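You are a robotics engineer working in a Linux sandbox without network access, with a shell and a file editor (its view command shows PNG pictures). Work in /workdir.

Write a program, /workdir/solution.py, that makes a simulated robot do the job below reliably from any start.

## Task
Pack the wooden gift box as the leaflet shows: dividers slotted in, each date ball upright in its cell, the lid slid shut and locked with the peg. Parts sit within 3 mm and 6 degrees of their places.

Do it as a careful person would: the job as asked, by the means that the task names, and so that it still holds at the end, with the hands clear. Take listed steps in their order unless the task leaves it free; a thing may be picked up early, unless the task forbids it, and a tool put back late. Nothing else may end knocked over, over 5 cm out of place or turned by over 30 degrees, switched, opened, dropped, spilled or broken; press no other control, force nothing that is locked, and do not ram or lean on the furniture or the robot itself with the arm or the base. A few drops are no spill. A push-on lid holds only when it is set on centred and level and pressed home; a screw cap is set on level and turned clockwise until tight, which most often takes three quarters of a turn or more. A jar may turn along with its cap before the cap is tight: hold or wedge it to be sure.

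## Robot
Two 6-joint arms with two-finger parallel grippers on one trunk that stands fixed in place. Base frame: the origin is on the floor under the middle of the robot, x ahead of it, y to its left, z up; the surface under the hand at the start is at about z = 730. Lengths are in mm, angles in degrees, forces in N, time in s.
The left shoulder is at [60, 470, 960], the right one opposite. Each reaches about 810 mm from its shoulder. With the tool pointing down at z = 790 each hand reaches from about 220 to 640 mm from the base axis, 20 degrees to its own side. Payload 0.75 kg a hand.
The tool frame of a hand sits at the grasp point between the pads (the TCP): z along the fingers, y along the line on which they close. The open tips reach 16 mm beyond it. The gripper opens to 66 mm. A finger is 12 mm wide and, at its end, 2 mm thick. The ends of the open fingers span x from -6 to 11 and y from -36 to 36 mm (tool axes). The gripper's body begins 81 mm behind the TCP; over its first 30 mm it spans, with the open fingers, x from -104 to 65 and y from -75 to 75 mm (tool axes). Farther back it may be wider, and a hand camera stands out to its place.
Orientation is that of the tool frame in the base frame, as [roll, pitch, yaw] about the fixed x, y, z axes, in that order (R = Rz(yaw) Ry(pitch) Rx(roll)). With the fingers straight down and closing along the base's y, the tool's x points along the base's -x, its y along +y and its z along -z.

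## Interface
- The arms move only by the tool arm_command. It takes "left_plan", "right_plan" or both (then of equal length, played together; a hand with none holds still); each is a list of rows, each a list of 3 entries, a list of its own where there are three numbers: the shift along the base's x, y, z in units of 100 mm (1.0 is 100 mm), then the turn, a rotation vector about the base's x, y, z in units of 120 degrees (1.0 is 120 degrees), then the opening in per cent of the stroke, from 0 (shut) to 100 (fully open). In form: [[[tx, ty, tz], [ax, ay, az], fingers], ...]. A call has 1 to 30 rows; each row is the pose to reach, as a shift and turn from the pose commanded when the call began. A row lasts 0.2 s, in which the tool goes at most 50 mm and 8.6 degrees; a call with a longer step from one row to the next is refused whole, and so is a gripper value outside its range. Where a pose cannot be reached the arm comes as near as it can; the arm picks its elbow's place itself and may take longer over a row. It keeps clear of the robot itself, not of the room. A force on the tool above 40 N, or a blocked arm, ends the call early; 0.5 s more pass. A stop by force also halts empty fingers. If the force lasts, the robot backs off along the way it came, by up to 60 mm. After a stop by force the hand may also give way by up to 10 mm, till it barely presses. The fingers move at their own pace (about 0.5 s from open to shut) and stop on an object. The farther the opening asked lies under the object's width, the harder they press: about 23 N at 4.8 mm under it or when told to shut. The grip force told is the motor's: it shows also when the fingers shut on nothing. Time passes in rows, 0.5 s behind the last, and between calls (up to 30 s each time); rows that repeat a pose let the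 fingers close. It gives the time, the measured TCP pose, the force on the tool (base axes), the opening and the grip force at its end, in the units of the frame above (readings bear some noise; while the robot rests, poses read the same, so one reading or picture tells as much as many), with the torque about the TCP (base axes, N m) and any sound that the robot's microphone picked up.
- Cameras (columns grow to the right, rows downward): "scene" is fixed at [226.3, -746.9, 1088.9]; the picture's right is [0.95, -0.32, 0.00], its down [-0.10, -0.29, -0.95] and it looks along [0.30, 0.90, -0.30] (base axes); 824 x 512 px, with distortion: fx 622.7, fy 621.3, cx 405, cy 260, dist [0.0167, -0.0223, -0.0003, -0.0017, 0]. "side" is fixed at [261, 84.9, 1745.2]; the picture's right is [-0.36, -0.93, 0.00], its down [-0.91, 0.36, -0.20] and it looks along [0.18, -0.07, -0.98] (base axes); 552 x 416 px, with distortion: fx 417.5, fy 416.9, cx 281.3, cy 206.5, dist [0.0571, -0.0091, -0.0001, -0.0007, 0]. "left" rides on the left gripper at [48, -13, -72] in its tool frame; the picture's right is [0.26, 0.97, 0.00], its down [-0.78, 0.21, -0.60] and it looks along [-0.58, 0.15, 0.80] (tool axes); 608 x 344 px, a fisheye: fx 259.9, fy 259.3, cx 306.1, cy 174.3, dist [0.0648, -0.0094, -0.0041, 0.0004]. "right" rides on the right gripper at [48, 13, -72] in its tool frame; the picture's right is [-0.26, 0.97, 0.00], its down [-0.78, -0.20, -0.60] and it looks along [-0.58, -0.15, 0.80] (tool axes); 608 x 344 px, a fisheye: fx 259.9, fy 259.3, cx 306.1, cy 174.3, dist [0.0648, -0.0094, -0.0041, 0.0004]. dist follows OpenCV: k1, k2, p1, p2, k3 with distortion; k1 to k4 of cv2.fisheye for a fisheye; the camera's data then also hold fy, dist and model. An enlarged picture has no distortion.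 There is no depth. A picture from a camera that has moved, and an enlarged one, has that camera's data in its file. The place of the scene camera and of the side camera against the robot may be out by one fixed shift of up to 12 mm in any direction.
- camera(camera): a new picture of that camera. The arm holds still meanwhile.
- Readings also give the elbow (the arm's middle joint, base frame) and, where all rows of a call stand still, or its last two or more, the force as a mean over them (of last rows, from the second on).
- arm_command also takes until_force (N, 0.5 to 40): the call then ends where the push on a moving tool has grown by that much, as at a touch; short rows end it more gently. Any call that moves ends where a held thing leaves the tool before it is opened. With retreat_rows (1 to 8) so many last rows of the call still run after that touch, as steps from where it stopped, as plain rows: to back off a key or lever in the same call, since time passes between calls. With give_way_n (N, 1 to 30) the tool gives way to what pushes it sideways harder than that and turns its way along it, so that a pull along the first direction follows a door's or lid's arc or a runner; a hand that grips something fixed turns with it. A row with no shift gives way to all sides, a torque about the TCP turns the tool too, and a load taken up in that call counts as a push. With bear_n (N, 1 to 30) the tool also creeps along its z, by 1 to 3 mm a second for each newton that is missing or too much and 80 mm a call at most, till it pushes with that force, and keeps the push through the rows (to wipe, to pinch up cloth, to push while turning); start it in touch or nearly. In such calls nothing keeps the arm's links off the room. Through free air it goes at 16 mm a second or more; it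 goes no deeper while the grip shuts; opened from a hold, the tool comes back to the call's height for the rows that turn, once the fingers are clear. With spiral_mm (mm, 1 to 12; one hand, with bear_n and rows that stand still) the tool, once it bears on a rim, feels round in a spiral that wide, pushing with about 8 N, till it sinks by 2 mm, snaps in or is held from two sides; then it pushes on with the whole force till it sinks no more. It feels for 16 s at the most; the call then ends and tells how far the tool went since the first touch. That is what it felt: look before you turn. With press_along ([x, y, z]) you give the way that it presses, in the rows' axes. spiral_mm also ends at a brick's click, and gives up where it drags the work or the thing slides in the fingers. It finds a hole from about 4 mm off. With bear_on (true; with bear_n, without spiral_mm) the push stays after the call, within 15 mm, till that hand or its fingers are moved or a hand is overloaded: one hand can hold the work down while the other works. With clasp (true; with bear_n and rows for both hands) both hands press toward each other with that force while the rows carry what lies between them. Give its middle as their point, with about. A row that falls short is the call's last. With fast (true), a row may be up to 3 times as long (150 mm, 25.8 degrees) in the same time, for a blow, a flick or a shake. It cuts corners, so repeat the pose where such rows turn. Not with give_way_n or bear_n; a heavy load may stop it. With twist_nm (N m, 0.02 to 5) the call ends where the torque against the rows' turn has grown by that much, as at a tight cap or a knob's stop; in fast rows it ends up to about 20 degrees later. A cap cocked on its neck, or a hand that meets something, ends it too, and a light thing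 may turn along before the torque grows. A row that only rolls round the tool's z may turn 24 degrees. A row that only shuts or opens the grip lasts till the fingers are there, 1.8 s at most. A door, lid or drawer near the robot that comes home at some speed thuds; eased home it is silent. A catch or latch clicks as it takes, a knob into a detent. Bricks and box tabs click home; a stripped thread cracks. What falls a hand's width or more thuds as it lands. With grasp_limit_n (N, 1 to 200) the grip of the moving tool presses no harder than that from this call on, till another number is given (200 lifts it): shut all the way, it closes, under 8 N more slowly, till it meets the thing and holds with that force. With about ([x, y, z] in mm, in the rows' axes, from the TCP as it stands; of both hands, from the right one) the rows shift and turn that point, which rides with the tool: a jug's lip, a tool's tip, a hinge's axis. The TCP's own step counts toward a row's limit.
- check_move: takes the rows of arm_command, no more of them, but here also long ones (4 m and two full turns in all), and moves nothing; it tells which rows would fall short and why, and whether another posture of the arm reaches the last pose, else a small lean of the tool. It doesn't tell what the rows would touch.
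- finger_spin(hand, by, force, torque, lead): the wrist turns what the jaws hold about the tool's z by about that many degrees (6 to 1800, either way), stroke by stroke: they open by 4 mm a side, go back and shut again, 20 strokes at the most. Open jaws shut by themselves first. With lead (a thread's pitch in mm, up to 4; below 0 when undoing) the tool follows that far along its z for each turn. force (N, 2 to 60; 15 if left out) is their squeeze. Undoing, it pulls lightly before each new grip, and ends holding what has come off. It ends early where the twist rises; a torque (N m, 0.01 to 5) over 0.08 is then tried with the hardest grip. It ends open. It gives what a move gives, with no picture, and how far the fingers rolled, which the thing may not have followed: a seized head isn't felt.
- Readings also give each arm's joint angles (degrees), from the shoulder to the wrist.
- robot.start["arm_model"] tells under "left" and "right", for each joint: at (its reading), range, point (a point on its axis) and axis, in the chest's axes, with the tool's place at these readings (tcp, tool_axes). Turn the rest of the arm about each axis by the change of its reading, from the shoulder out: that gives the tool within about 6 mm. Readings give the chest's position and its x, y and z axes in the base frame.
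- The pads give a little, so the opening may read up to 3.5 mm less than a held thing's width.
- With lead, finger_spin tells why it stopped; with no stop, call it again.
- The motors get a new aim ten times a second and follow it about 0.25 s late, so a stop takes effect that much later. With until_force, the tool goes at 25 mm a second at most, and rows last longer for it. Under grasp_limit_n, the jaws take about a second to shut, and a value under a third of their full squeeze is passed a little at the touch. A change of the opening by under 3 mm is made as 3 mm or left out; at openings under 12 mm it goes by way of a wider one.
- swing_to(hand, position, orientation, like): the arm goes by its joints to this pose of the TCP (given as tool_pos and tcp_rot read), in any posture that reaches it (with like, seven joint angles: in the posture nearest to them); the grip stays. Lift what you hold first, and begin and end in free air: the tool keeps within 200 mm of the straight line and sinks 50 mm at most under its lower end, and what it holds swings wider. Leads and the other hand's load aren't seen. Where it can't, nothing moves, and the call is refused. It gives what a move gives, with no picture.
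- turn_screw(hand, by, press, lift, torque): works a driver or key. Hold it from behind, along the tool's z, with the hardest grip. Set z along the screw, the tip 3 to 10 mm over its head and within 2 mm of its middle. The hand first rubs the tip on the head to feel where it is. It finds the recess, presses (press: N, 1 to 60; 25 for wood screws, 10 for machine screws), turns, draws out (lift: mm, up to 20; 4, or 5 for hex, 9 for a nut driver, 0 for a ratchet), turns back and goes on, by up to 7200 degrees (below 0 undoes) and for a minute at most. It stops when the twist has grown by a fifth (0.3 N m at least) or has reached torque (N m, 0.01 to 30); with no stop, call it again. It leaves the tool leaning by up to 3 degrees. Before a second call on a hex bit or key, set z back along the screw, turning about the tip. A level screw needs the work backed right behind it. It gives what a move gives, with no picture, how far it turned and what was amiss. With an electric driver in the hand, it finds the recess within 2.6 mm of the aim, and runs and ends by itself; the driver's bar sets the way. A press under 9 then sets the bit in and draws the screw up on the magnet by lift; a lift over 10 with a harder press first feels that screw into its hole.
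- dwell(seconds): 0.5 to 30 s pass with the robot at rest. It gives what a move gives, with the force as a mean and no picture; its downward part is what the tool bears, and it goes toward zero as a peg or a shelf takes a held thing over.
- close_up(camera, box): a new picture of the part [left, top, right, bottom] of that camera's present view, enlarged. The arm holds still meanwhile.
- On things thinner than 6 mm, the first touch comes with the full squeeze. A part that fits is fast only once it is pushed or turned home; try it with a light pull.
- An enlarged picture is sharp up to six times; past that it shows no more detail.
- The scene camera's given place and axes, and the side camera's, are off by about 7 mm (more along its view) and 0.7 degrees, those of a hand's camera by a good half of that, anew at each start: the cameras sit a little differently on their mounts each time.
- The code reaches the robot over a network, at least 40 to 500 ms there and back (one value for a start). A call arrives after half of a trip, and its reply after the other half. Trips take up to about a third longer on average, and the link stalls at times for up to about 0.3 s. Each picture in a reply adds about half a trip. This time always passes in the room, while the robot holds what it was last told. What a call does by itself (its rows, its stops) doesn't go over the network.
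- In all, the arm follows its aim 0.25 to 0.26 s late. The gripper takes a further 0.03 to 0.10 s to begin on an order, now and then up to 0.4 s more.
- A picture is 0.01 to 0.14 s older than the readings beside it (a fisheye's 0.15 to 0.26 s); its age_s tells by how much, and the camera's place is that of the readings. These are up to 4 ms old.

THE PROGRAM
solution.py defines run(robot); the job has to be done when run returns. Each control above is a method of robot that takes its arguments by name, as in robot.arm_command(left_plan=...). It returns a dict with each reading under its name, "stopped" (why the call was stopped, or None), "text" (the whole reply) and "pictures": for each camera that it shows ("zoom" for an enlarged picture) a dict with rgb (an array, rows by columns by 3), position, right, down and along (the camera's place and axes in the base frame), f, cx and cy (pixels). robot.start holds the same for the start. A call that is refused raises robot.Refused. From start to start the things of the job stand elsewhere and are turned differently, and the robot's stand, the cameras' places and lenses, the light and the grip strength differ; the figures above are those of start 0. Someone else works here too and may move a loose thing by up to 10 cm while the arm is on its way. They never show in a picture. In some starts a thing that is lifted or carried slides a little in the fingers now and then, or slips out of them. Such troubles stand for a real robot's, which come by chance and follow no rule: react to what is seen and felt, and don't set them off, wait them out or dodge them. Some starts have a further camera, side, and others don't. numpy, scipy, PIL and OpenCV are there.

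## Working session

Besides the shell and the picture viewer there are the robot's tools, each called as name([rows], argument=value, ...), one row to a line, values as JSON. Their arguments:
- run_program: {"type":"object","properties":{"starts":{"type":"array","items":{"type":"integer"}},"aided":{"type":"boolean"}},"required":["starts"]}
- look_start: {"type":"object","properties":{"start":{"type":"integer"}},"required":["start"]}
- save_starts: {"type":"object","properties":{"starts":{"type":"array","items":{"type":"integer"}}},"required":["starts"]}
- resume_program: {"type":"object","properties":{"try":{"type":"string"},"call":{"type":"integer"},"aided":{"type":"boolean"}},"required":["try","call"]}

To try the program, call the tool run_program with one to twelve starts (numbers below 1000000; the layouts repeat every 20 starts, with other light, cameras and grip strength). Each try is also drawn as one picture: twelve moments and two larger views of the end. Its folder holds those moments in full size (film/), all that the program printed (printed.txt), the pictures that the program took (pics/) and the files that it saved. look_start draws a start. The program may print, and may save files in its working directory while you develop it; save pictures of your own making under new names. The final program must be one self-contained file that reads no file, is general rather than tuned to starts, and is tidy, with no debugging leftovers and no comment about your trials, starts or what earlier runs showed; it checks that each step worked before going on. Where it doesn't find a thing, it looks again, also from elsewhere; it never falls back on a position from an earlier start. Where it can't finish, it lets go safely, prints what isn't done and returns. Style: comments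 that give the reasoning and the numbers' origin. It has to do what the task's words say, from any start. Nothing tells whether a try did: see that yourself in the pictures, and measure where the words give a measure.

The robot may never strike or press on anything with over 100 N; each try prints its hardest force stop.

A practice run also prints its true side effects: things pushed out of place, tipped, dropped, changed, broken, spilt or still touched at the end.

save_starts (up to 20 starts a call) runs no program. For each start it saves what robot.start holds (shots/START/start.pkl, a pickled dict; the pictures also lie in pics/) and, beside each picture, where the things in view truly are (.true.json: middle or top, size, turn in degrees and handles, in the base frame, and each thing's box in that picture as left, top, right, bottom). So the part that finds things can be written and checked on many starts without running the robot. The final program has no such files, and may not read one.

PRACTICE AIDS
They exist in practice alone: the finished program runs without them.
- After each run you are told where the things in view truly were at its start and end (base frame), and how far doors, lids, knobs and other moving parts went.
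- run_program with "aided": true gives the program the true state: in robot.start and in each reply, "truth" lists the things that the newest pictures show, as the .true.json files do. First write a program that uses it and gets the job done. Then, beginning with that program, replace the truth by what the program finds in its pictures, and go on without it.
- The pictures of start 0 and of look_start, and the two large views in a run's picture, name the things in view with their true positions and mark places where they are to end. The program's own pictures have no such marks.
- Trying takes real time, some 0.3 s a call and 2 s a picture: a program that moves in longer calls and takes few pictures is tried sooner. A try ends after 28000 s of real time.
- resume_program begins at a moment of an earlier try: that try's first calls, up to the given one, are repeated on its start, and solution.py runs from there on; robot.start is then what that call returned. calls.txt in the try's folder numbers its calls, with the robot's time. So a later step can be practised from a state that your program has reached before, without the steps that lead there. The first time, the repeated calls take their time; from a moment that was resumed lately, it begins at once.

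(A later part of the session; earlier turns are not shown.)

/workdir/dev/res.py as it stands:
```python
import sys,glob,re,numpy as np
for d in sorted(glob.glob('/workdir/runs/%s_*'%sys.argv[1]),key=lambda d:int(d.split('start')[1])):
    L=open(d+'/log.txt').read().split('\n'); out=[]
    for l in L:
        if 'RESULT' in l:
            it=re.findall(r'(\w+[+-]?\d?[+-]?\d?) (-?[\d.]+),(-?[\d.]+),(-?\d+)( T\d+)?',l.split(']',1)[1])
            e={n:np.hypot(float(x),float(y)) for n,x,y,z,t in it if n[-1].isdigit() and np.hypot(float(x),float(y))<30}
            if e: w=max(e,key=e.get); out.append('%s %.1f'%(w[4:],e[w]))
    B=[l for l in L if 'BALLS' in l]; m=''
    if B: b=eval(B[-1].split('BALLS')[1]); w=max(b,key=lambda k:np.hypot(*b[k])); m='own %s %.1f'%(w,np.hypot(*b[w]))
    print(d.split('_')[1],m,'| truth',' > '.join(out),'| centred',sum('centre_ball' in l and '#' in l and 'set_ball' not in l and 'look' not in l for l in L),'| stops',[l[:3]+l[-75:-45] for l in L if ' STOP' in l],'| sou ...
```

run_program(starts=[33,34,35,36,37,38,39,40,41,42,43,44], aided=true)

```text
start 33: the program ran to its end; ended at 353 s after 224 calls; force stops 0; side effects: none; picture: runs/030_start33/film.png
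truly, at the start (base frame, mm): wooden gift box middle [519.0, 34.0, 757.0], turned -99.0 degrees; long divider middle [408.0, 299.0, 752.0], turned -92.0 degrees; short divider middle [344.0, 300.0, 752.0], turned -92.0 degrees; long divider middle [440.0, 298.0, 752.0], turned -92.0 degrees; short divider middle [376.0, 299.0, 752.0], turned -92.0 degrees; coconut date ball middle [447.0, -157.0, 756.0], turned -86.0 degrees; coconut date ball middle [452.0, -227.0, 756.0], turned -86.0 degrees; coconut date ball middle [458.0, -297.0, 756.0], turned -86.0 degrees; pistachio date ball middle [522.0, -151.0, 756.0], turned -86.0 degrees; pistachio date ball middle [527.0, -221.0, 756.0], turned -86.0 degrees; pistachio date ball middle [533.0, -291.0, 756.0], turned -86.0 degrees; cocoa date ball middle [596.0, -146.0, 756.0], turned -86.0 degrees; cocoa date ball middle [602.0, -215.0, 756.0], turned -86.0 degrees; cocoa date ball middle [607.0, -285.0, 756.0], turned -86.0 degrees; sliding window lid middle [559.0, 295.0, 757.0], turned -92.0 degrees; brass peg middle [394.0, -317.0, 760.0], turned -86.0 degrees
truly, at the end (base frame, mm): wooden gift box middle [380.0, 38.0, 757.0], turned -89.0 degrees; long divider middle [408.0, 298.0, 752.0], turned -91.0 degrees; short divider middle [344.0, 300.0, 752.0], turned -92.0 degrees; long divider middle [406.0, 36.0, 748.0], turned -89.0 degrees; short divider middle [376.0, 299.0, 752.0], turned -92.0 degrees; coconut date ball middle [447.0, -157.0, 756.0], turned -86.0 degrees; coconut date ball middle [452.0, -227.0, 756.0], turned -86.0 degrees; coconut date ball middle [458.0, -297.0, 756.0], turned -86.0 degrees; pistachio date ball middle [522.0, -151.0, 756.0], turned -86.0 degrees; pistachio date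 ball middle [527.0, -221.0, 756.0], turned -86.0 degrees; pistachio date ball middle [533.0, -291.0, 756.0], turned -86.0 degrees; cocoa date ball middle [596.0, -146.0, 756.0], turned -86.0 degrees; cocoa date ball middle [602.0, -215.0, 756.0], turned -86.0 degrees; cocoa date ball middle [607.0, -285.0, 756.0], turned -86.0 degrees; sliding window lid middle [558.0, 295.0, 757.0], turned -92.0 degrees; brass peg middle [394.0, -317.0, 760.0], turned -86.0 degrees
Trouble with a long divider: the left arm was stopped: stopped in row 3 (left hand): the held thing left the tool; the commanded pose is now the measured one.
Trouble with a long divider: the divider doesn't line up with its slots.
Trouble with a long divider: the long divider isn't seen where it should be.
Trouble with a long divider: the long divider isn't seen where it should be.
Trouble with a long divider: the long divider isn't seen where it should be.
Not done from 2 a long divider

start 34: the program ran to its end; ended at 941 s after 545 calls; force stops 0; side effects: none; picture: runs/030_start34/film.png
truly, at the start (base frame, mm): wooden gift box middle [522.0, 66.0, 757.0], turned -80.0 degrees; long divider middle [408.0, 326.0, 752.0], turned -91.0 degrees; short divider middle [344.0, 327.0, 752.0], turned -91.0 degrees; long divider middle [440.0, 326.0, 752.0], turned -91.0 degrees; short divider middle [376.0, 327.0, 752.0], turned -91.0 degrees; coconut date ball middle [439.0, -135.0, 756.0], turned -93.0 degrees; coconut date ball middle [435.0, -205.0, 756.0], turned -93.0 degrees; coconut date ball middle [432.0, -274.0, 756.0], turned -93.0 degrees; pistachio date ball middle [514.0, -139.0, 756.0], turned -93.0 degrees; pistachio date ball middle [510.0, -208.0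, 756.0], turned -93.0 degrees; pistachio date ball middle [507.0, -278.0, 756.0], turned -93.0 degrees; cocoa date ball middle [589.0, -143.0, 756.0], turned -93.0 degrees; cocoa date ball middle [585.0, -212.0, 756.0], turned -93.0 degrees; cocoa date ball middle [582.0, -282.0, 756.0], turned -93.0 degrees; sliding window lid middle [559.0, 325.0, 757.0], turned -91.0 degrees; brass peg middle [366.0, -286.0, 760.0], turned -93.0 degrees
truly, at the end (base frame, mm): wooden gift box middle [373.0, 29.0, 757.0], turned -88.0 degrees; long divider middle [400.0, 27.0, 748.0], turned -88.0 degrees; short divider middle [374.0, -3.0, 748.0], turned 2.0 degrees; long divider middle [347.0, 25.0, 748.0], turned -88.0 degrees; short divider middle [373.0, 56.0, 748.0], turned 2.0 degrees; coconut date ball middle [322.0, -34.0, 752.0], turned -94.0 degrees; coconut date ball middle [373.0, 26.0, 752.0], turned -126.0 degrees; coconut date ball middle [424.0, 87.0, 752.0], turned -88.0 degrees; pistachio date ball middle [427.0, 27.0, 752.0], turned -137.0 degrees; pistachio date ball middle [375.0, -33.0, 752.0], turned -31.0 degrees; pistachio date ball middle [318.0, 84.0, 752.0], turned -94.0 degrees; cocoa date ball middle [371.0, 85.0, 752.0], turned -93.0 degrees; cocoa date ball middle [321.0, 26.0, 752.0], turned -118.0 degrees; cocoa date ball middle [427.0, -32.0, 752.0], turned -151.0 degrees; sliding window lid middle [373.0, 31.0, 783.0], turned -88.0 degrees; brass peg middle [317.0, 122.0, 784.0], turned -102.0 degrees

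start 35: the program ran to its end; ended at 1068 s after 612 calls; force stops 0; side effects: none; picture: runs/030_start35/film.png
truly, at the start (base frame, mm): wooden gift box middle [539.0, 28.0, 757.0], turned -100.0 degrees; long divider middle [404.0, 316.0, 752.0], turned -87.0 degrees; short divider middle [340.0, 313.0, 752.0], turned -87.0 degrees; long divider middle [436.0, 317.0, 752.0], turned -87.0 degrees; short divider middle [372.0, 314.0, 752.0], turned -87.0 degrees; coconut date ball middle [426.0, -152.0, 756.0], turned -90.0 degrees; coconut date ball middle [426.0, -222.0, 756.0], turned -90.0 degrees; coconut date ball middle [426.0, -292.0, 756.0], turned -90.0 degrees; pistachio date ball middle [501.0, -152.0, 756.0], turned -90.0 degrees; pistachio date ball middle [501.0, -222.0, 756.0], turned -90.0 degrees; pistachio date ball middle [501.0, -292.0, 756.0], turned -90.0 degrees; cocoa date ball middle [576.0, -153.0, 756.0], turned -90.0 degrees; cocoa date ball middle [576.0, -223.0, 756.0], turned -90.0 degrees; cocoa date ball middle [576.0, -293.0, 756.0], turned -90.0 degrees; sliding window lid middle [555.0, 323.0, 757.0], turned -87.0 degrees; brass peg middle [361.0, -307.0, 760.0], turned -90.0 degrees
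truly, at the end (base frame, mm): wooden gift box middle [379.0, 32.0, 757.0], turned -87.0 degrees; long divider middle [353.0, 29.0, 748.0], turned -87.0 degrees; short divider middle [381.0, 0.0, 748.0], turned 3.0 degrees; long divider middle [406.0, 31.0, 748.0], turned -87.0 degrees; short divider middle [378.0, 59.0, 748.0], turned 3.0 degrees; coconut date ball middle [329.0, -32.0, 752.0], turned -90.0 degrees; coconut date ball middle [378.0, 30.0, 752.0], turned -124.0 degrees; coconut date ball middle [430.0, 92.0, 752.0], turned -105.0 degrees; pistachio date ball middle [432.0, 33.0, 752.0], turned -134.0 degrees; pistachio date ball middle [382.0, -29.0, 752.0], turned -29.0 degrees; pistachio date ball middle [323.0, 86.0, 752.0], turned -90.0 degrees; cocoa date ball middle [376.0, 89.0, 752.0], turned -90.0 degrees; cocoa date ball middle [325.0, 28.0, 752.0], turned -114.0 degrees; cocoa date ball middle [434.0, -26.0, 752.0], turned -148.0 degrees; sliding window lid middle [379.0, 35.0, 783.0], turned -87.0 degrees; brass peg middle [322.0, 125.0, 784.0], turned -99.0 degrees
Trouble with a coconut ball: the coconut ball doesn't stand between the fingers.

start 36: the program ran to its end; ended at 472 s after 283 calls; force stops 0; side effects: none; picture: runs/030_start36/film.png
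truly, at the start (base frame, mm): wooden gift box middle [509.0, 62.0, 757.0], turned -96.0 degrees; long divider middle [412.0, 311.0, 752.0], turned -88.0 degrees; short divider middle [348.0, 308.0, 752.0], turned -88.0 degrees; long divider middle [444.0, 312.0, 752.0], turned -88.0 degrees; short divider middle [380.0, 309.0, 752.0], turned -88.0 degrees; coconut date ball middle [436.0, -146.0, 756.0], turned -92.0 degrees; coconut date ball middle [433.0, -216.0, 756.0], turned -92.0 degrees; coconut date ball middle [431.0, -286.0, 756.0], turned -92.0 degrees; pistachio date ball middle [511.0, -148.0, 756.0], turned -92.0 degrees; pistachio date ball middle [508.0, -218.0, 756.0], turned -92.0 degrees; pistachio date ball middle [506.0, -288.0, 756.0], turned -92.0 degrees; cocoa date ball middle [586.0, -151.0, 756.0], turned -92.0 degrees; cocoa date ball middle [583.0, -221.0, 756.0], turned -92.0 degrees; cocoa date ball middle [581.0, -291.0, 756.0], turned -92.0 degrees; sliding window lid middle [563.0, 318.0, 757.0], turned -88.0 degrees; brass peg middle [365.0, -298.0, 760.0], turned -92.0 degrees
truly, at the end (base frame, mm): wooden gift box middle [388.0, 23.0, 757.0], turned -99.0 degrees; long divider middle [362.0, 25.0, 748.0], turned -99.0 degrees; short divider middle [350.0, 305.0, 757.0], turned -89.0 degrees; long divider middle [414.0, 16.0, 748.0], turned -99.0 degrees; short divider middle [380.0, 309.0, 752.0], turned -88.0 degrees; coconut date ball middle [436.0, -146.0, 756.0], turned -92.0 degrees; coconut date ball middle [433.0, -216.0, 756.0], turned -92.0 degrees; coconut date ball middle [431.0, -286.0, 756.0], turned -92.0 degrees; pistachio date ball middle [511.0, -148.0, 756.0], turned -92.0 degrees; pistachio date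 ball middle [508.0, -218.0, 756.0], turned -92.0 degrees; pistachio date ball middle [506.0, -288.0, 756.0], turned -92.0 degrees; cocoa date ball middle [586.0, -151.0, 756.0], turned -92.0 degrees; cocoa date ball middle [583.0, -221.0, 756.0], turned -92.0 degrees; cocoa date ball middle [581.0, -291.0, 756.0], turned -92.0 degrees; sliding window lid middle [563.0, 318.0, 757.0], turned -88.0 degrees; brass peg middle [365.0, -298.0, 760.0], turned -92.0 degrees
Trouble with a short divider: the divider doesn't line up with its slots.
Trouble with a short divider: the divider doesn't line up with its slots.
Trouble with a short divider: the divider doesn't line up with its slots.
Trouble with a short divider: the divider doesn't line up with its slots.
Trouble with a short divider: the divider doesn't line up with its slots.
Not done from 4 a short divider

start 37: the program ran to its end; ended at 819 s after 511 calls; force stops 0; side effects: none; picture: runs/030_start37/film.png
truly, at the start (base frame, mm): wooden gift box middle [497.0, 79.0, 757.0], turned -91.0 degrees; long divider middle [403.0, 326.0, 752.0], turned -90.0 degrees; short divider middle [339.0, 326.0, 752.0], turned -90.0 degrees; long divider middle [435.0, 326.0, 752.0], turned -90.0 degrees; short divider middle [371.0, 326.0, 752.0], turned -90.0 degrees; coconut date ball middle [426.0, -156.0, 756.0], turned -91.0 degrees; coconut date ball middle [425.0, -226.0, 756.0], turned -91.0 degrees; coconut date ball middle [424.0, -296.0, 756.0], turned -91.0 degrees; pistachio date ball middle [501.0, -157.0, 756.0], turned -91.0 degrees; pistachio date ball middle [500.0, -227.0, 756.0], turned -91.0 degrees; pistachio date ball middle [499.0, -297.0, 756.0], turned -91.0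 degrees; cocoa date ball middle [576.0, -158.0, 756.0], turned -91.0 degrees; cocoa date ball middle [575.0, -228.0, 756.0], turned -91.0 degrees; cocoa date ball middle [574.0, -298.0, 756.0], turned -91.0 degrees; sliding window lid middle [554.0, 326.0, 757.0], turned -90.0 degrees; brass peg middle [359.0, -310.0, 760.0], turned -91.0 degrees
truly, at the end (base frame, mm): wooden gift box middle [380.0, 28.0, 757.0], turned -89.0 degrees; long divider middle [406.0, 26.0, 748.0], turned -89.0 degrees; short divider middle [379.0, 55.0, 748.0], turned 1.0 degrees; long divider middle [354.0, 25.0, 748.0], turned -89.0 degrees; short divider middle [381.0, -4.0, 748.0], turned 1.0 degrees; coconut date ball middle [379.0, 25.0, 752.0], turned -131.0 degrees; coconut date ball middle [329.0, -34.0, 752.0], turned -84.0 degrees; coconut date ball middle [432.0, 85.0, 752.0], turned -85.0 degrees; pistachio date ball middle [433.0, 27.0, 752.0], turned -135.0 degrees; pistachio date ball middle [382.0, -33.0, 752.0], turned -29.0 degrees; pistachio date ball middle [324.0, 83.0, 752.0], turned -88.0 degrees; cocoa date ball middle [379.0, 84.0, 752.0], turned -81.0 degrees; cocoa date ball middle [326.0, 25.0, 752.0], turned -115.0 degrees; cocoa date ball middle [435.0, -33.0, 752.0], turned -148.0 degrees; sliding window lid middle [380.0, 31.0, 783.0], turned -89.0 degrees; brass peg middle [324.0, 122.0, 784.0], turned -92.0 degrees

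start 38: the program ran to its end; ended at 827 s after 536 calls; force stops 0; side effects: none; picture: runs/030_start38/film.png
truly, at the start (base frame, mm): wooden gift box middle [533.0, 18.0, 757.0], turned -92.0 degrees; long divider middle [414.0, 270.0, 752.0], turned -86.0 degrees; short divider middle [350.0, 266.0, 752.0], turned -86.0 degrees; long divider middle [446.0, 272.0, 752.0], turned -86.0 degrees; short divider middle [382.0, 268.0, 752.0], turned -86.0 degrees; coconut date ball middle [445.0, -149.0, 756.0], turned -91.0 degrees; coconut date ball middle [444.0, -219.0, 756.0], turned -91.0 degrees; coconut date ball middle [443.0, -289.0, 756.0], turned -91.0 degrees; pistachio date ball middle [520.0, -150.0, 756.0], turned -91.0 degrees; pistachio date ball middle [519.0, -220.0, 756.0], turned -91.0 degrees; pistachio date ball middle [518.0, -290.0, 756.0], turned -91.0 degrees; cocoa date ball middle [595.0, -151.0, 756.0], turned -91.0 degrees; cocoa date ball middle [594.0, -221.0, 756.0], turned -91.0 degrees; cocoa date ball middle [593.0, -291.0, 756.0], turned -91.0 degrees; sliding window lid middle [565.0, 280.0, 757.0], turned -86.0 degrees; brass peg middle [377.0, -303.0, 760.0], turned -91.0 degrees
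truly, at the end (base frame, mm): wooden gift box middle [378.0, 33.0, 757.0], turned -88.0 degrees; long divider middle [404.0, 31.0, 748.0], turned -88.0 degrees; short divider middle [379.0, 1.0, 748.0], turned 2.0 degrees; long divider middle [352.0, 29.0, 748.0], turned -88.0 degrees; short divider middle [377.0, 60.0, 748.0], turned 2.0 degrees; coconut date ball middle [328.0, -31.0, 752.0], turned -90.0 degrees; coconut date ball middle [379.0, 30.0, 752.0], turned -124.0 degrees; coconut date ball middle [429.0, 92.0, 752.0], turned -85.0 degrees; pistachio date ball middle [431.0, 32.0, 752.0], turned -134.0 degrees; pistachio date ball middle [380.0, -30.0, 752.0], turned -28.0 degrees; pistachio date ball middle [323.0, 88.0, 752.0], turned -101.0 degrees; cocoa date ball middle [376.0, 89.0, 752.0], turned -81.0 degrees; cocoa date ball middle [325.0, 29.0, 752.0], turned -114.0 degrees; cocoa date ball middle [434.0, -27.0, 752.0], turned -148.0 degrees; sliding window lid middle [378.0, 36.0, 783.0], turned -88.0 degrees; brass peg middle [322.0, 126.0, 784.0], turned -98.0 degrees
Trouble with a pistachio ball: the pistachio ball isn't seen where it should be.

start 39: the program ran to its end; ended at 917 s after 558 calls; force stops 0; side effects: none; picture: runs/030_start39/film.png
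truly, at the start (base frame, mm): wooden gift box middle [520.0, 31.0, 757.0], turned -90.0 degrees; long divider middle [401.0, 272.0, 752.0], turned -87.0 degrees; short divider middle [337.0, 268.0, 752.0], turned -87.0 degrees; long divider middle [433.0, 274.0, 752.0], turned -87.0 degrees; short divider middle [369.0, 270.0, 752.0], turned -87.0 degrees; coconut date ball middle [447.0, -136.0, 756.0], turned -96.0 degrees; coconut date ball middle [440.0, -205.0, 756.0], turned -96.0 degrees; coconut date ball middle [434.0, -275.0, 756.0], turned -96.0 degrees; pistachio date ball middle [522.0, -143.0, 756.0], turned -96.0 degrees; pistachio date ball middle [515.0, -213.0, 756.0], turned -96.0 degrees; pistachio date ball middle [508.0, -283.0, 756.0], turned -96.0 degrees; cocoa date ball middle [597.0, -151.0, 756.0], turned -96.0 degrees; cocoa date ball middle [590.0, -220.0, 756.0], turned -96.0 degrees; cocoa date ball middle [583.0, -290.0, 756.0], turned -96.0 degrees; sliding window lid middle [552.0, 281.0, 757.0], turned -87.0 degrees; brass peg middle [367.0, -284.0, 760.0], turned -96.0 degrees
truly, at the end (base frame, mm): wooden gift box middle [379.0, 30.0, 757.0], turned -90.0 degrees; long divider middle [353.0, 28.0, 748.0], turned -90.0 degrees; short divider middle [379.0, 58.0, 748.0], turned 0.0 degrees; long divider middle [406.0, 28.0, 748.0], turned -90.0 degrees; short divider middle [379.0, -2.0, 748.0], turned 0.0 degrees; coconut date ball middle [327.0, -31.0, 752.0], turned -95.0 degrees; coconut date ball middle [379.0, 28.0, 752.0], turned -131.0 degrees; coconut date ball middle [433.0, 88.0, 752.0], turned -92.0 degrees; pistachio date ball middle [432.0, 29.0, 752.0], turned -143.0 degrees; pistachio date ball middle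 [379.0, -32.0, 752.0], turned -35.0 degrees; pistachio date ball middle [327.0, 87.0, 752.0], turned -108.0 degrees; cocoa date ball middle [380.0, 87.0, 752.0], turned -87.0 degrees; cocoa date ball middle [326.0, 28.0, 752.0], turned -121.0 degrees; cocoa date ball middle [431.0, -31.0, 752.0], turned -115.0 degrees; sliding window lid middle [379.0, 34.0, 783.0], turned -90.0 degrees; brass peg middle [326.0, 126.0, 784.0], turned -99.0 degrees

start 40: the program ran to its end; ended at 838 s after 546 calls; force stops 0; side effects: none; picture: runs/030_start40/film.png
truly, at the start (base frame, mm): wooden gift box middle [487.0, 41.0, 757.0], turned -94.0 degrees; long divider middle [408.0, 293.0, 752.0], turned -85.0 degrees; short divider middle [344.0, 287.0, 752.0], turned -85.0 degrees; long divider middle [440.0, 296.0, 752.0], turned -85.0 degrees; short divider middle [376.0, 290.0, 752.0], turned -85.0 degrees; coconut date ball middle [420.0, -154.0, 756.0], turned -88.0 degrees; coconut date ball middle [423.0, -224.0, 756.0], turned -88.0 degrees; coconut date ball middle [425.0, -294.0, 756.0], turned -88.0 degrees; pistachio date ball middle [495.0, -151.0, 756.0], turned -88.0 degrees; pistachio date ball middle [498.0, -221.0, 756.0], turned -88.0 degrees; pistachio date ball middle [500.0, -291.0, 756.0], turned -88.0 degrees; cocoa date ball middle [570.0, -148.0, 756.0], turned -88.0 degrees; cocoa date ball middle [573.0, -218.0, 756.0], turned -88.0 degrees; cocoa date ball middle [575.0, -288.0, 756.0], turned -88.0 degrees; sliding window lid middle [558.0, 307.0, 757.0], turned -85.0 degrees; brass peg middle [361.0, -311.0, 760.0], turned -88.0 degrees
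truly, at the end (base frame, mm): wooden gift box middle [378.0, 29.0, 757.0], turned -90.0 degrees; long divider middle [352.0, 27.0, 748.0], turned -90.0 degrees; short divider middle [378.0, 57.0, 748.0], turned 0.0 degrees; long divider middle [405.0, 27.0, 748.0], turned -90.0 degrees; short divider middle [379.0, -3.0, 748.0], turned 0.0 degrees; coconut date ball middle [379.0, 27.0, 752.0], turned -133.0 degrees; coconut date ball middle [327.0, -32.0, 752.0], turned -81.0 degrees; coconut date ball middle [432.0, 88.0, 752.0], turned -82.0 degrees; pistachio date ball middle [432.0, 27.0, 752.0], turned -133.0 degrees; pistachio date ball middle [379.0, -31.0, 752.0], turned -27.0 degrees; pistachio date ball middle [325.0, 87.0, 752.0], turned -99.0 degrees; cocoa date ball middle [379.0, 87.0, 752.0], turned -80.0 degrees; cocoa date ball middle [325.0, 26.0, 752.0], turned -113.0 degrees; cocoa date ball middle [431.0, -32.0, 752.0], turned -107.0 degrees; sliding window lid middle [378.0, 32.0, 783.0], turned -90.0 degrees; brass peg middle [325.0, 125.0, 784.0], turned -86.0 degrees

start 41: the program ran to its end; ended at 770 s after 497 calls; force stops 0; side effects: none; picture: runs/030_start41/film.png
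truly, at the start (base frame, mm): wooden gift box middle [535.0, 36.0, 757.0], turned -88.0 degrees; long divider middle [397.0, 274.0, 752.0], turned -89.0 degrees; short divider middle [333.0, 273.0, 752.0], turned -89.0 degrees; long divider middle [429.0, 274.0, 752.0], turned -89.0 degrees; short divider middle [365.0, 273.0, 752.0], turned -89.0 degrees; coconut date ball middle [443.0, -145.0, 756.0], turned -88.0 degrees; coconut date ball middle [445.0, -215.0, 756.0], turned -88.0 degrees; coconut date ball middle [447.0, -285.0, 756.0], turned -88.0 degrees; pistachio date ball middle [518.0, -143.0, 756.0], turned -88.0 degrees; pistachio date ball middle [520.0, -213.0, 756.0], turned -88.0 degrees; pistachio date ball middle [522.0, -283.0, 756.0], turned -88.0 degrees; cocoa date ball middle [593.0, -141.0, 756.0], turned -88.0 degrees; cocoa date ball middle [595.0, -211.0, 756.0], turned -88.0 degrees; cocoa date ball middle [597.0, -281.0, 756.0], turned -88.0 degrees; sliding window lid middle [548.0, 276.0, 757.0], turned -89.0 degrees; brass peg middle [382.0, -302.0, 760.0], turned -88.0 degrees
truly, at the end (base frame, mm): wooden gift box middle [376.0, 26.0, 757.0], turned -89.0 degrees; long divider middle [350.0, 23.0, 748.0], turned -89.0 degrees; short divider middle [376.0, 53.0, 748.0], turned 1.0 degrees; long divider middle [403.0, 24.0, 748.0], turned -89.0 degrees; short divider middle [377.0, -6.0, 748.0], turned 1.0 degrees; coconut date ball middle [326.0, -37.0, 752.0], turned -88.0 degrees; coconut date ball middle [377.0, 24.0, 752.0], turned -121.0 degrees; coconut date ball middle [428.0, 84.0, 752.0], turned -83.0 degrees; pistachio date ball middle [430.0, 24.0, 752.0], turned -133.0 degrees; pistachio date ball middle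 [378.0, -36.0, 752.0], turned -27.0 degrees; pistachio date ball middle [322.0, 82.0, 752.0], turned -88.0 degrees; cocoa date ball middle [376.0, 82.0, 752.0], turned -79.0 degrees; cocoa date ball middle [324.0, 23.0, 752.0], turned -113.0 degrees; cocoa date ball middle [431.0, -34.0, 752.0], turned -146.0 degrees; sliding window lid middle [376.0, 29.0, 783.0], turned -89.0 degrees; brass peg middle [321.0, 121.0, 784.0], turned -94.0 degrees

start 42: the program ran to its end; ended at 994 s after 635 calls; force stops 0; side effects: none; picture: runs/030_start42/film.png
truly, at the start (base frame, mm): wooden gift box middle [505.0, 56.0, 757.0], turned -91.0 degrees; long divider middle [403.0, 330.0, 752.0], turned -93.0 degrees; short divider middle [339.0, 333.0, 752.0], turned -93.0 degrees; long divider middle [435.0, 328.0, 752.0], turned -93.0 degrees; short divider middle [371.0, 332.0, 752.0], turned -93.0 degrees; coconut date ball middle [448.0, -138.0, 756.0], turned -92.0 degrees; coconut date ball middle [446.0, -208.0, 756.0], turned -92.0 degrees; coconut date ball middle [443.0, -278.0, 756.0], turned -92.0 degrees; pistachio date ball middle [523.0, -141.0, 756.0], turned -92.0 degrees; pistachio date ball middle [521.0, -211.0, 756.0], turned -92.0 degrees; pistachio date ball middle [518.0, -281.0, 756.0], turned -92.0 degrees; cocoa date ball middle [598.0, -144.0, 756.0], turned -92.0 degrees; cocoa date ball middle [595.0, -214.0, 756.0], turned -92.0 degrees; cocoa date ball middle [593.0, -284.0, 756.0], turned -92.0 degrees; sliding window lid middle [553.0, 322.0, 757.0], turned -93.0 degrees; brass peg middle [378.0, -291.0, 760.0], turned -92.0 degrees
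truly, at the end (base frame, mm): wooden gift box middle [386.0, 31.0, 757.0], turned -89.0 degrees; long divider middle [412.0, 28.0, 748.0], turned -89.0 degrees; short divider middle [387.0, -2.0, 748.0], turned 1.0 degrees; long divider middle [360.0, 27.0, 748.0], turned -89.0 degrees; short divider middle [385.0, 58.0, 748.0], turned 1.0 degrees; coconut date ball middle [335.0, -31.0, 752.0], turned -93.0 degrees; coconut date ball middle [386.0, 29.0, 752.0], turned -125.0 degrees; coconut date ball middle [437.0, 88.0, 752.0], turned -87.0 degrees; pistachio date ball middle [439.0, 30.0, 752.0], turned -135.0 degrees; pistachio date ball middle [389.0, -30.0, 752.0], turned -30.0 degrees; pistachio date ball middle [331.0, 86.0, 752.0], turned -96.0 degrees; cocoa date ball middle [385.0, 87.0, 752.0], turned -83.0 degrees; cocoa date ball middle [334.0, 26.0, 752.0], turned -117.0 degrees; cocoa date ball middle [441.0, -30.0, 752.0], turned -151.0 degrees; sliding window lid middle [386.0, 34.0, 783.0], turned -89.0 degrees; brass peg middle [331.0, 125.0, 784.0], turned -100.0 degrees
Trouble with a long divider: the long divider isn't seen where it should be.

start 43: the program ran to its end; ended at 963 s after 648 calls; force stops 0; side effects: none; picture: runs/030_start43/film.png
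truly, at the start (base frame, mm): wooden gift box middle [479.0, 50.0, 757.0], turned -89.0 degrees; long divider middle [419.0, 290.0, 752.0], turned -90.0 degrees; short divider middle [355.0, 290.0, 752.0], turned -90.0 degrees; long divider middle [451.0, 290.0, 752.0], turned -90.0 degrees; short divider middle [387.0, 290.0, 752.0], turned -90.0 degrees; coconut date ball middle [448.0, -135.0, 756.0], turned -90.0 degrees; coconut date ball middle [448.0, -205.0, 756.0], turned -90.0 degrees; coconut date ball middle [448.0, -275.0, 756.0], turned -90.0 degrees; pistachio date ball middle [523.0, -135.0, 756.0], turned -90.0 degrees; pistachio date ball middle [523.0, -205.0, 756.0], turned -90.0 degrees; pistachio date ball middle [523.0, -275.0, 756.0], turned -90.0 degrees; cocoa date ball middle [598.0, -135.0, 756.0], turned -90.0 degrees; cocoa date ball middle [598.0, -205.0, 756.0], turned -90.0 degrees; cocoa date ball middle [598.0, -275.0, 756.0], turned -90.0 degrees; sliding window lid middle [570.0, 290.0, 757.0], turned -90.0 degrees; brass peg middle [383.0, -291.0, 760.0], turned -90.0 degrees
truly, at the end (base frame, mm): wooden gift box middle [389.0, 20.0, 757.0], turned -98.0 degrees; long divider middle [415.0, 14.0, 748.0], turned -98.0 degrees; short divider middle [384.0, -12.0, 748.0], turned -8.0 degrees; long divider middle [362.0, 21.0, 748.0], turned -98.0 degrees; short divider middle [392.0, 47.0, 748.0], turned -8.0 degrees; coconut date ball middle [328.0, -33.0, 752.0], turned -100.0 degrees; coconut date ball middle [389.0, 18.0, 752.0], turned -134.0 degrees; coconut date ball middle [449.0, 69.0, 752.0], turned -95.0 degrees; pistachio date ball middle [441.0, 12.0, 752.0], turned -134.0 degrees; pistachio date ball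 middle [381.0, -41.0, 752.0], turned -38.0 degrees; pistachio date ball middle [345.0, 83.0, 752.0], turned -110.0 degrees; cocoa date ball middle [397.0, 76.0, 752.0], turned -90.0 degrees; cocoa date ball middle [335.0, 25.0, 752.0], turned -124.0 degrees; cocoa date ball middle [432.0, -48.0, 752.0], turned -117.0 degrees; sliding window lid middle [389.0, 23.0, 783.0], turned -98.0 degrees; brass peg middle [349.0, 122.0, 784.0], turned -86.0 degrees
Trouble with a long divider: the box isn't seen where it should be.

start 44: the program ran to its end; ended at 946 s after 634 calls; force stops 0; side effects: none; picture: runs/030_start44/film.png
truly, at the start (base frame, mm): wooden gift box middle [535.0, 20.0, 757.0], turned -99.0 degrees; long divider middle [403.0, 321.0, 752.0], turned -95.0 degrees; short divider middle [340.0, 327.0, 752.0], turned -95.0 degrees; long divider middle [435.0, 318.0, 752.0], turned -95.0 degrees; short divider middle [371.0, 324.0, 752.0], turned -95.0 degrees; coconut date ball middle [431.0, -158.0, 756.0], turned -89.0 degrees; coconut date ball middle [432.0, -228.0, 756.0], turned -89.0 degrees; coconut date ball middle [434.0, -298.0, 756.0], turned -89.0 degrees; pistachio date ball middle [506.0, -157.0, 756.0], turned -89.0 degrees; pistachio date ball middle [507.0, -227.0, 756.0], turned -89.0 degrees; pistachio date ball middle [509.0, -297.0, 756.0], turned -89.0 degrees; cocoa date ball middle [581.0, -156.0, 756.0], turned -89.0 degrees; cocoa date ball middle [582.0, -226.0, 756.0], turned -89.0 degrees; cocoa date ball middle [584.0, -296.0, 756.0], turned -89.0 degrees; sliding window lid middle [554.0, 307.0, 757.0], turned -95.0 degrees; brass peg middle [369.0, -315.0, 760.0], turned -89.0 degrees
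truly, at the end (base frame, mm): wooden gift box middle [391.0, 21.0, 757.0], turned -92.0 degrees; long divider middle [418.0, 18.0, 748.0], turned -92.0 degrees; short divider middle [392.0, 49.0, 748.0], turned -2.0 degrees; long divider middle [365.0, 20.0, 748.0], turned -92.0 degrees; short divider middle [390.0, -11.0, 748.0], turned -2.0 degrees; coconut date ball middle [336.0, -39.0, 752.0], turned -90.0 degrees; coconut date ball middle [391.0, 18.0, 752.0], turned -125.0 degrees; coconut date ball middle [446.0, 77.0, 752.0], turned -86.0 degrees; pistachio date ball middle [445.0, 17.0, 752.0], turned -137.0 degrees; pistachio date ball middle [388.0, -40.0, 752.0], turned -30.0 degrees; pistachio date ball middle [341.0, 79.0, 752.0], turned -92.0 degrees; cocoa date ball middle [393.0, 78.0, 752.0], turned -83.0 degrees; cocoa date ball middle [338.0, 22.0, 752.0], turned -117.0 degrees; cocoa date ball middle [441.0, -42.0, 752.0], turned -149.0 degrees; sliding window lid middle [391.0, 24.0, 783.0], turned -92.0 degrees; brass peg middle [342.0, 119.0, 784.0], turned -90.0 degrees
Trouble with a short divider: the box isn't seen where it should be.
Trouble with a short divider: the box isn't seen where it should be.
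Trouble with a coconut ball: the coconut ball isn't seen where it should be.
```

```bash
cd /workdir && ls && ls dev src && wc -l src/*.py && python3 dev/res.py 030 2>&1 | tail -60
```

```text
__pycache__
dev
old
pics
runs
shots
solution.py
src
start0
dev:
a1.py
a10.py
a11.py
a12.py
a13.py
a14.py
a15.py
a16.py
a17.py
a18.py
a19.py
a2.py
a20.py
a21.py
a22.py
a23.py
a24.py
a3.py
a4.py
a5.py
a6.py
a7.py
a8.py
a9.py
b1.py
b2.py
b3.py
b4.py
b5.py
b6.py
b7.py
b8.py
boxfit.py
boxposes.pkl
c1.py
c2.py
c3.py
c4.py
c5.py
c6.py
cells.py
dims.py
e1.py
e10.py
e11.py
e2.py
e3.py
e4.py
e5.py
e6.py
e7.py
ed.py
explib.py
f1.py
f2.py
f3.py
fing.py
fing2.py
fing3.py
kin.py
lib.py
lidm.py
lidm2.py
lidposes.pkl
marg.py
mk.sh
mont.py
rec.py
res.py
rs.sh
snap.py
v.py
vis0.py
x.py

src:
a_base.py
b_view.py
c_shapes.py
d_arm.py
e_find.py
f_job.py
z_run.py
   78 src/a_base.py
  319 src/b_view.py
  153 src/c_shapes.py
  246 src/d_arm.py
  131 src/e_find.py
  714 src/f_job.py
   13 src/z_run.py
 1654 total
start33  | truth +3-4 28.3 | centred 0 | stops ['68 ): the held thing left the too'] | sounds 0
start34 own (1, 0) 1.6 | truth +1+0 2.4 > +1-1 1.8 | centred 0 | stops [] | sounds 0
start35 own (1, 1) 1.3 | truth +1+1 2.2 > -1+0 1.7 | centred 0 | stops [] | sounds 0
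start36  | truth +1-3 28.9 | centred 0 | stops [] | sounds 0
start37 own (-1, 1) 1.7 | truth +1-1 2.0 > -1+1 2.1 | centred 0 | stops [] | sounds 0
start38 own (-1, 1) 1.3 | truth -1-1 1.1 > +0-1 1.5 | centred 0 | stops [] | sounds 0
start39 own (0, 0) 1.2 | truth +1+1 1.5 > +1+1 1.8 | centred 1 | stops [] | sounds 0
start40 own (0, 0) 1.5 | truth -1-1 2.1 > +1+1 2.7 | centred 1 | stops [] | sounds 0
start41 own (1, 0) 1.5 | truth -1-1 1.8 > -1-1 2.0 | centred 0 | stops [] | sounds 0
start42 own (0, -1) 1.8 | truth -1-1 1.6 > +0-1 2.0 | centred 4 | stops [] | sounds 0
start43 own (-1, 0) 1.1 | truth +1+1 1.5 > +1+0 1.8 | centred 3 | stops [] | sounds 0
start44 own (-1, -1) 1.3 | truth -1+0 1.6 > -1+0 1.6 | centred 0 | stops [] | sounds 0
```

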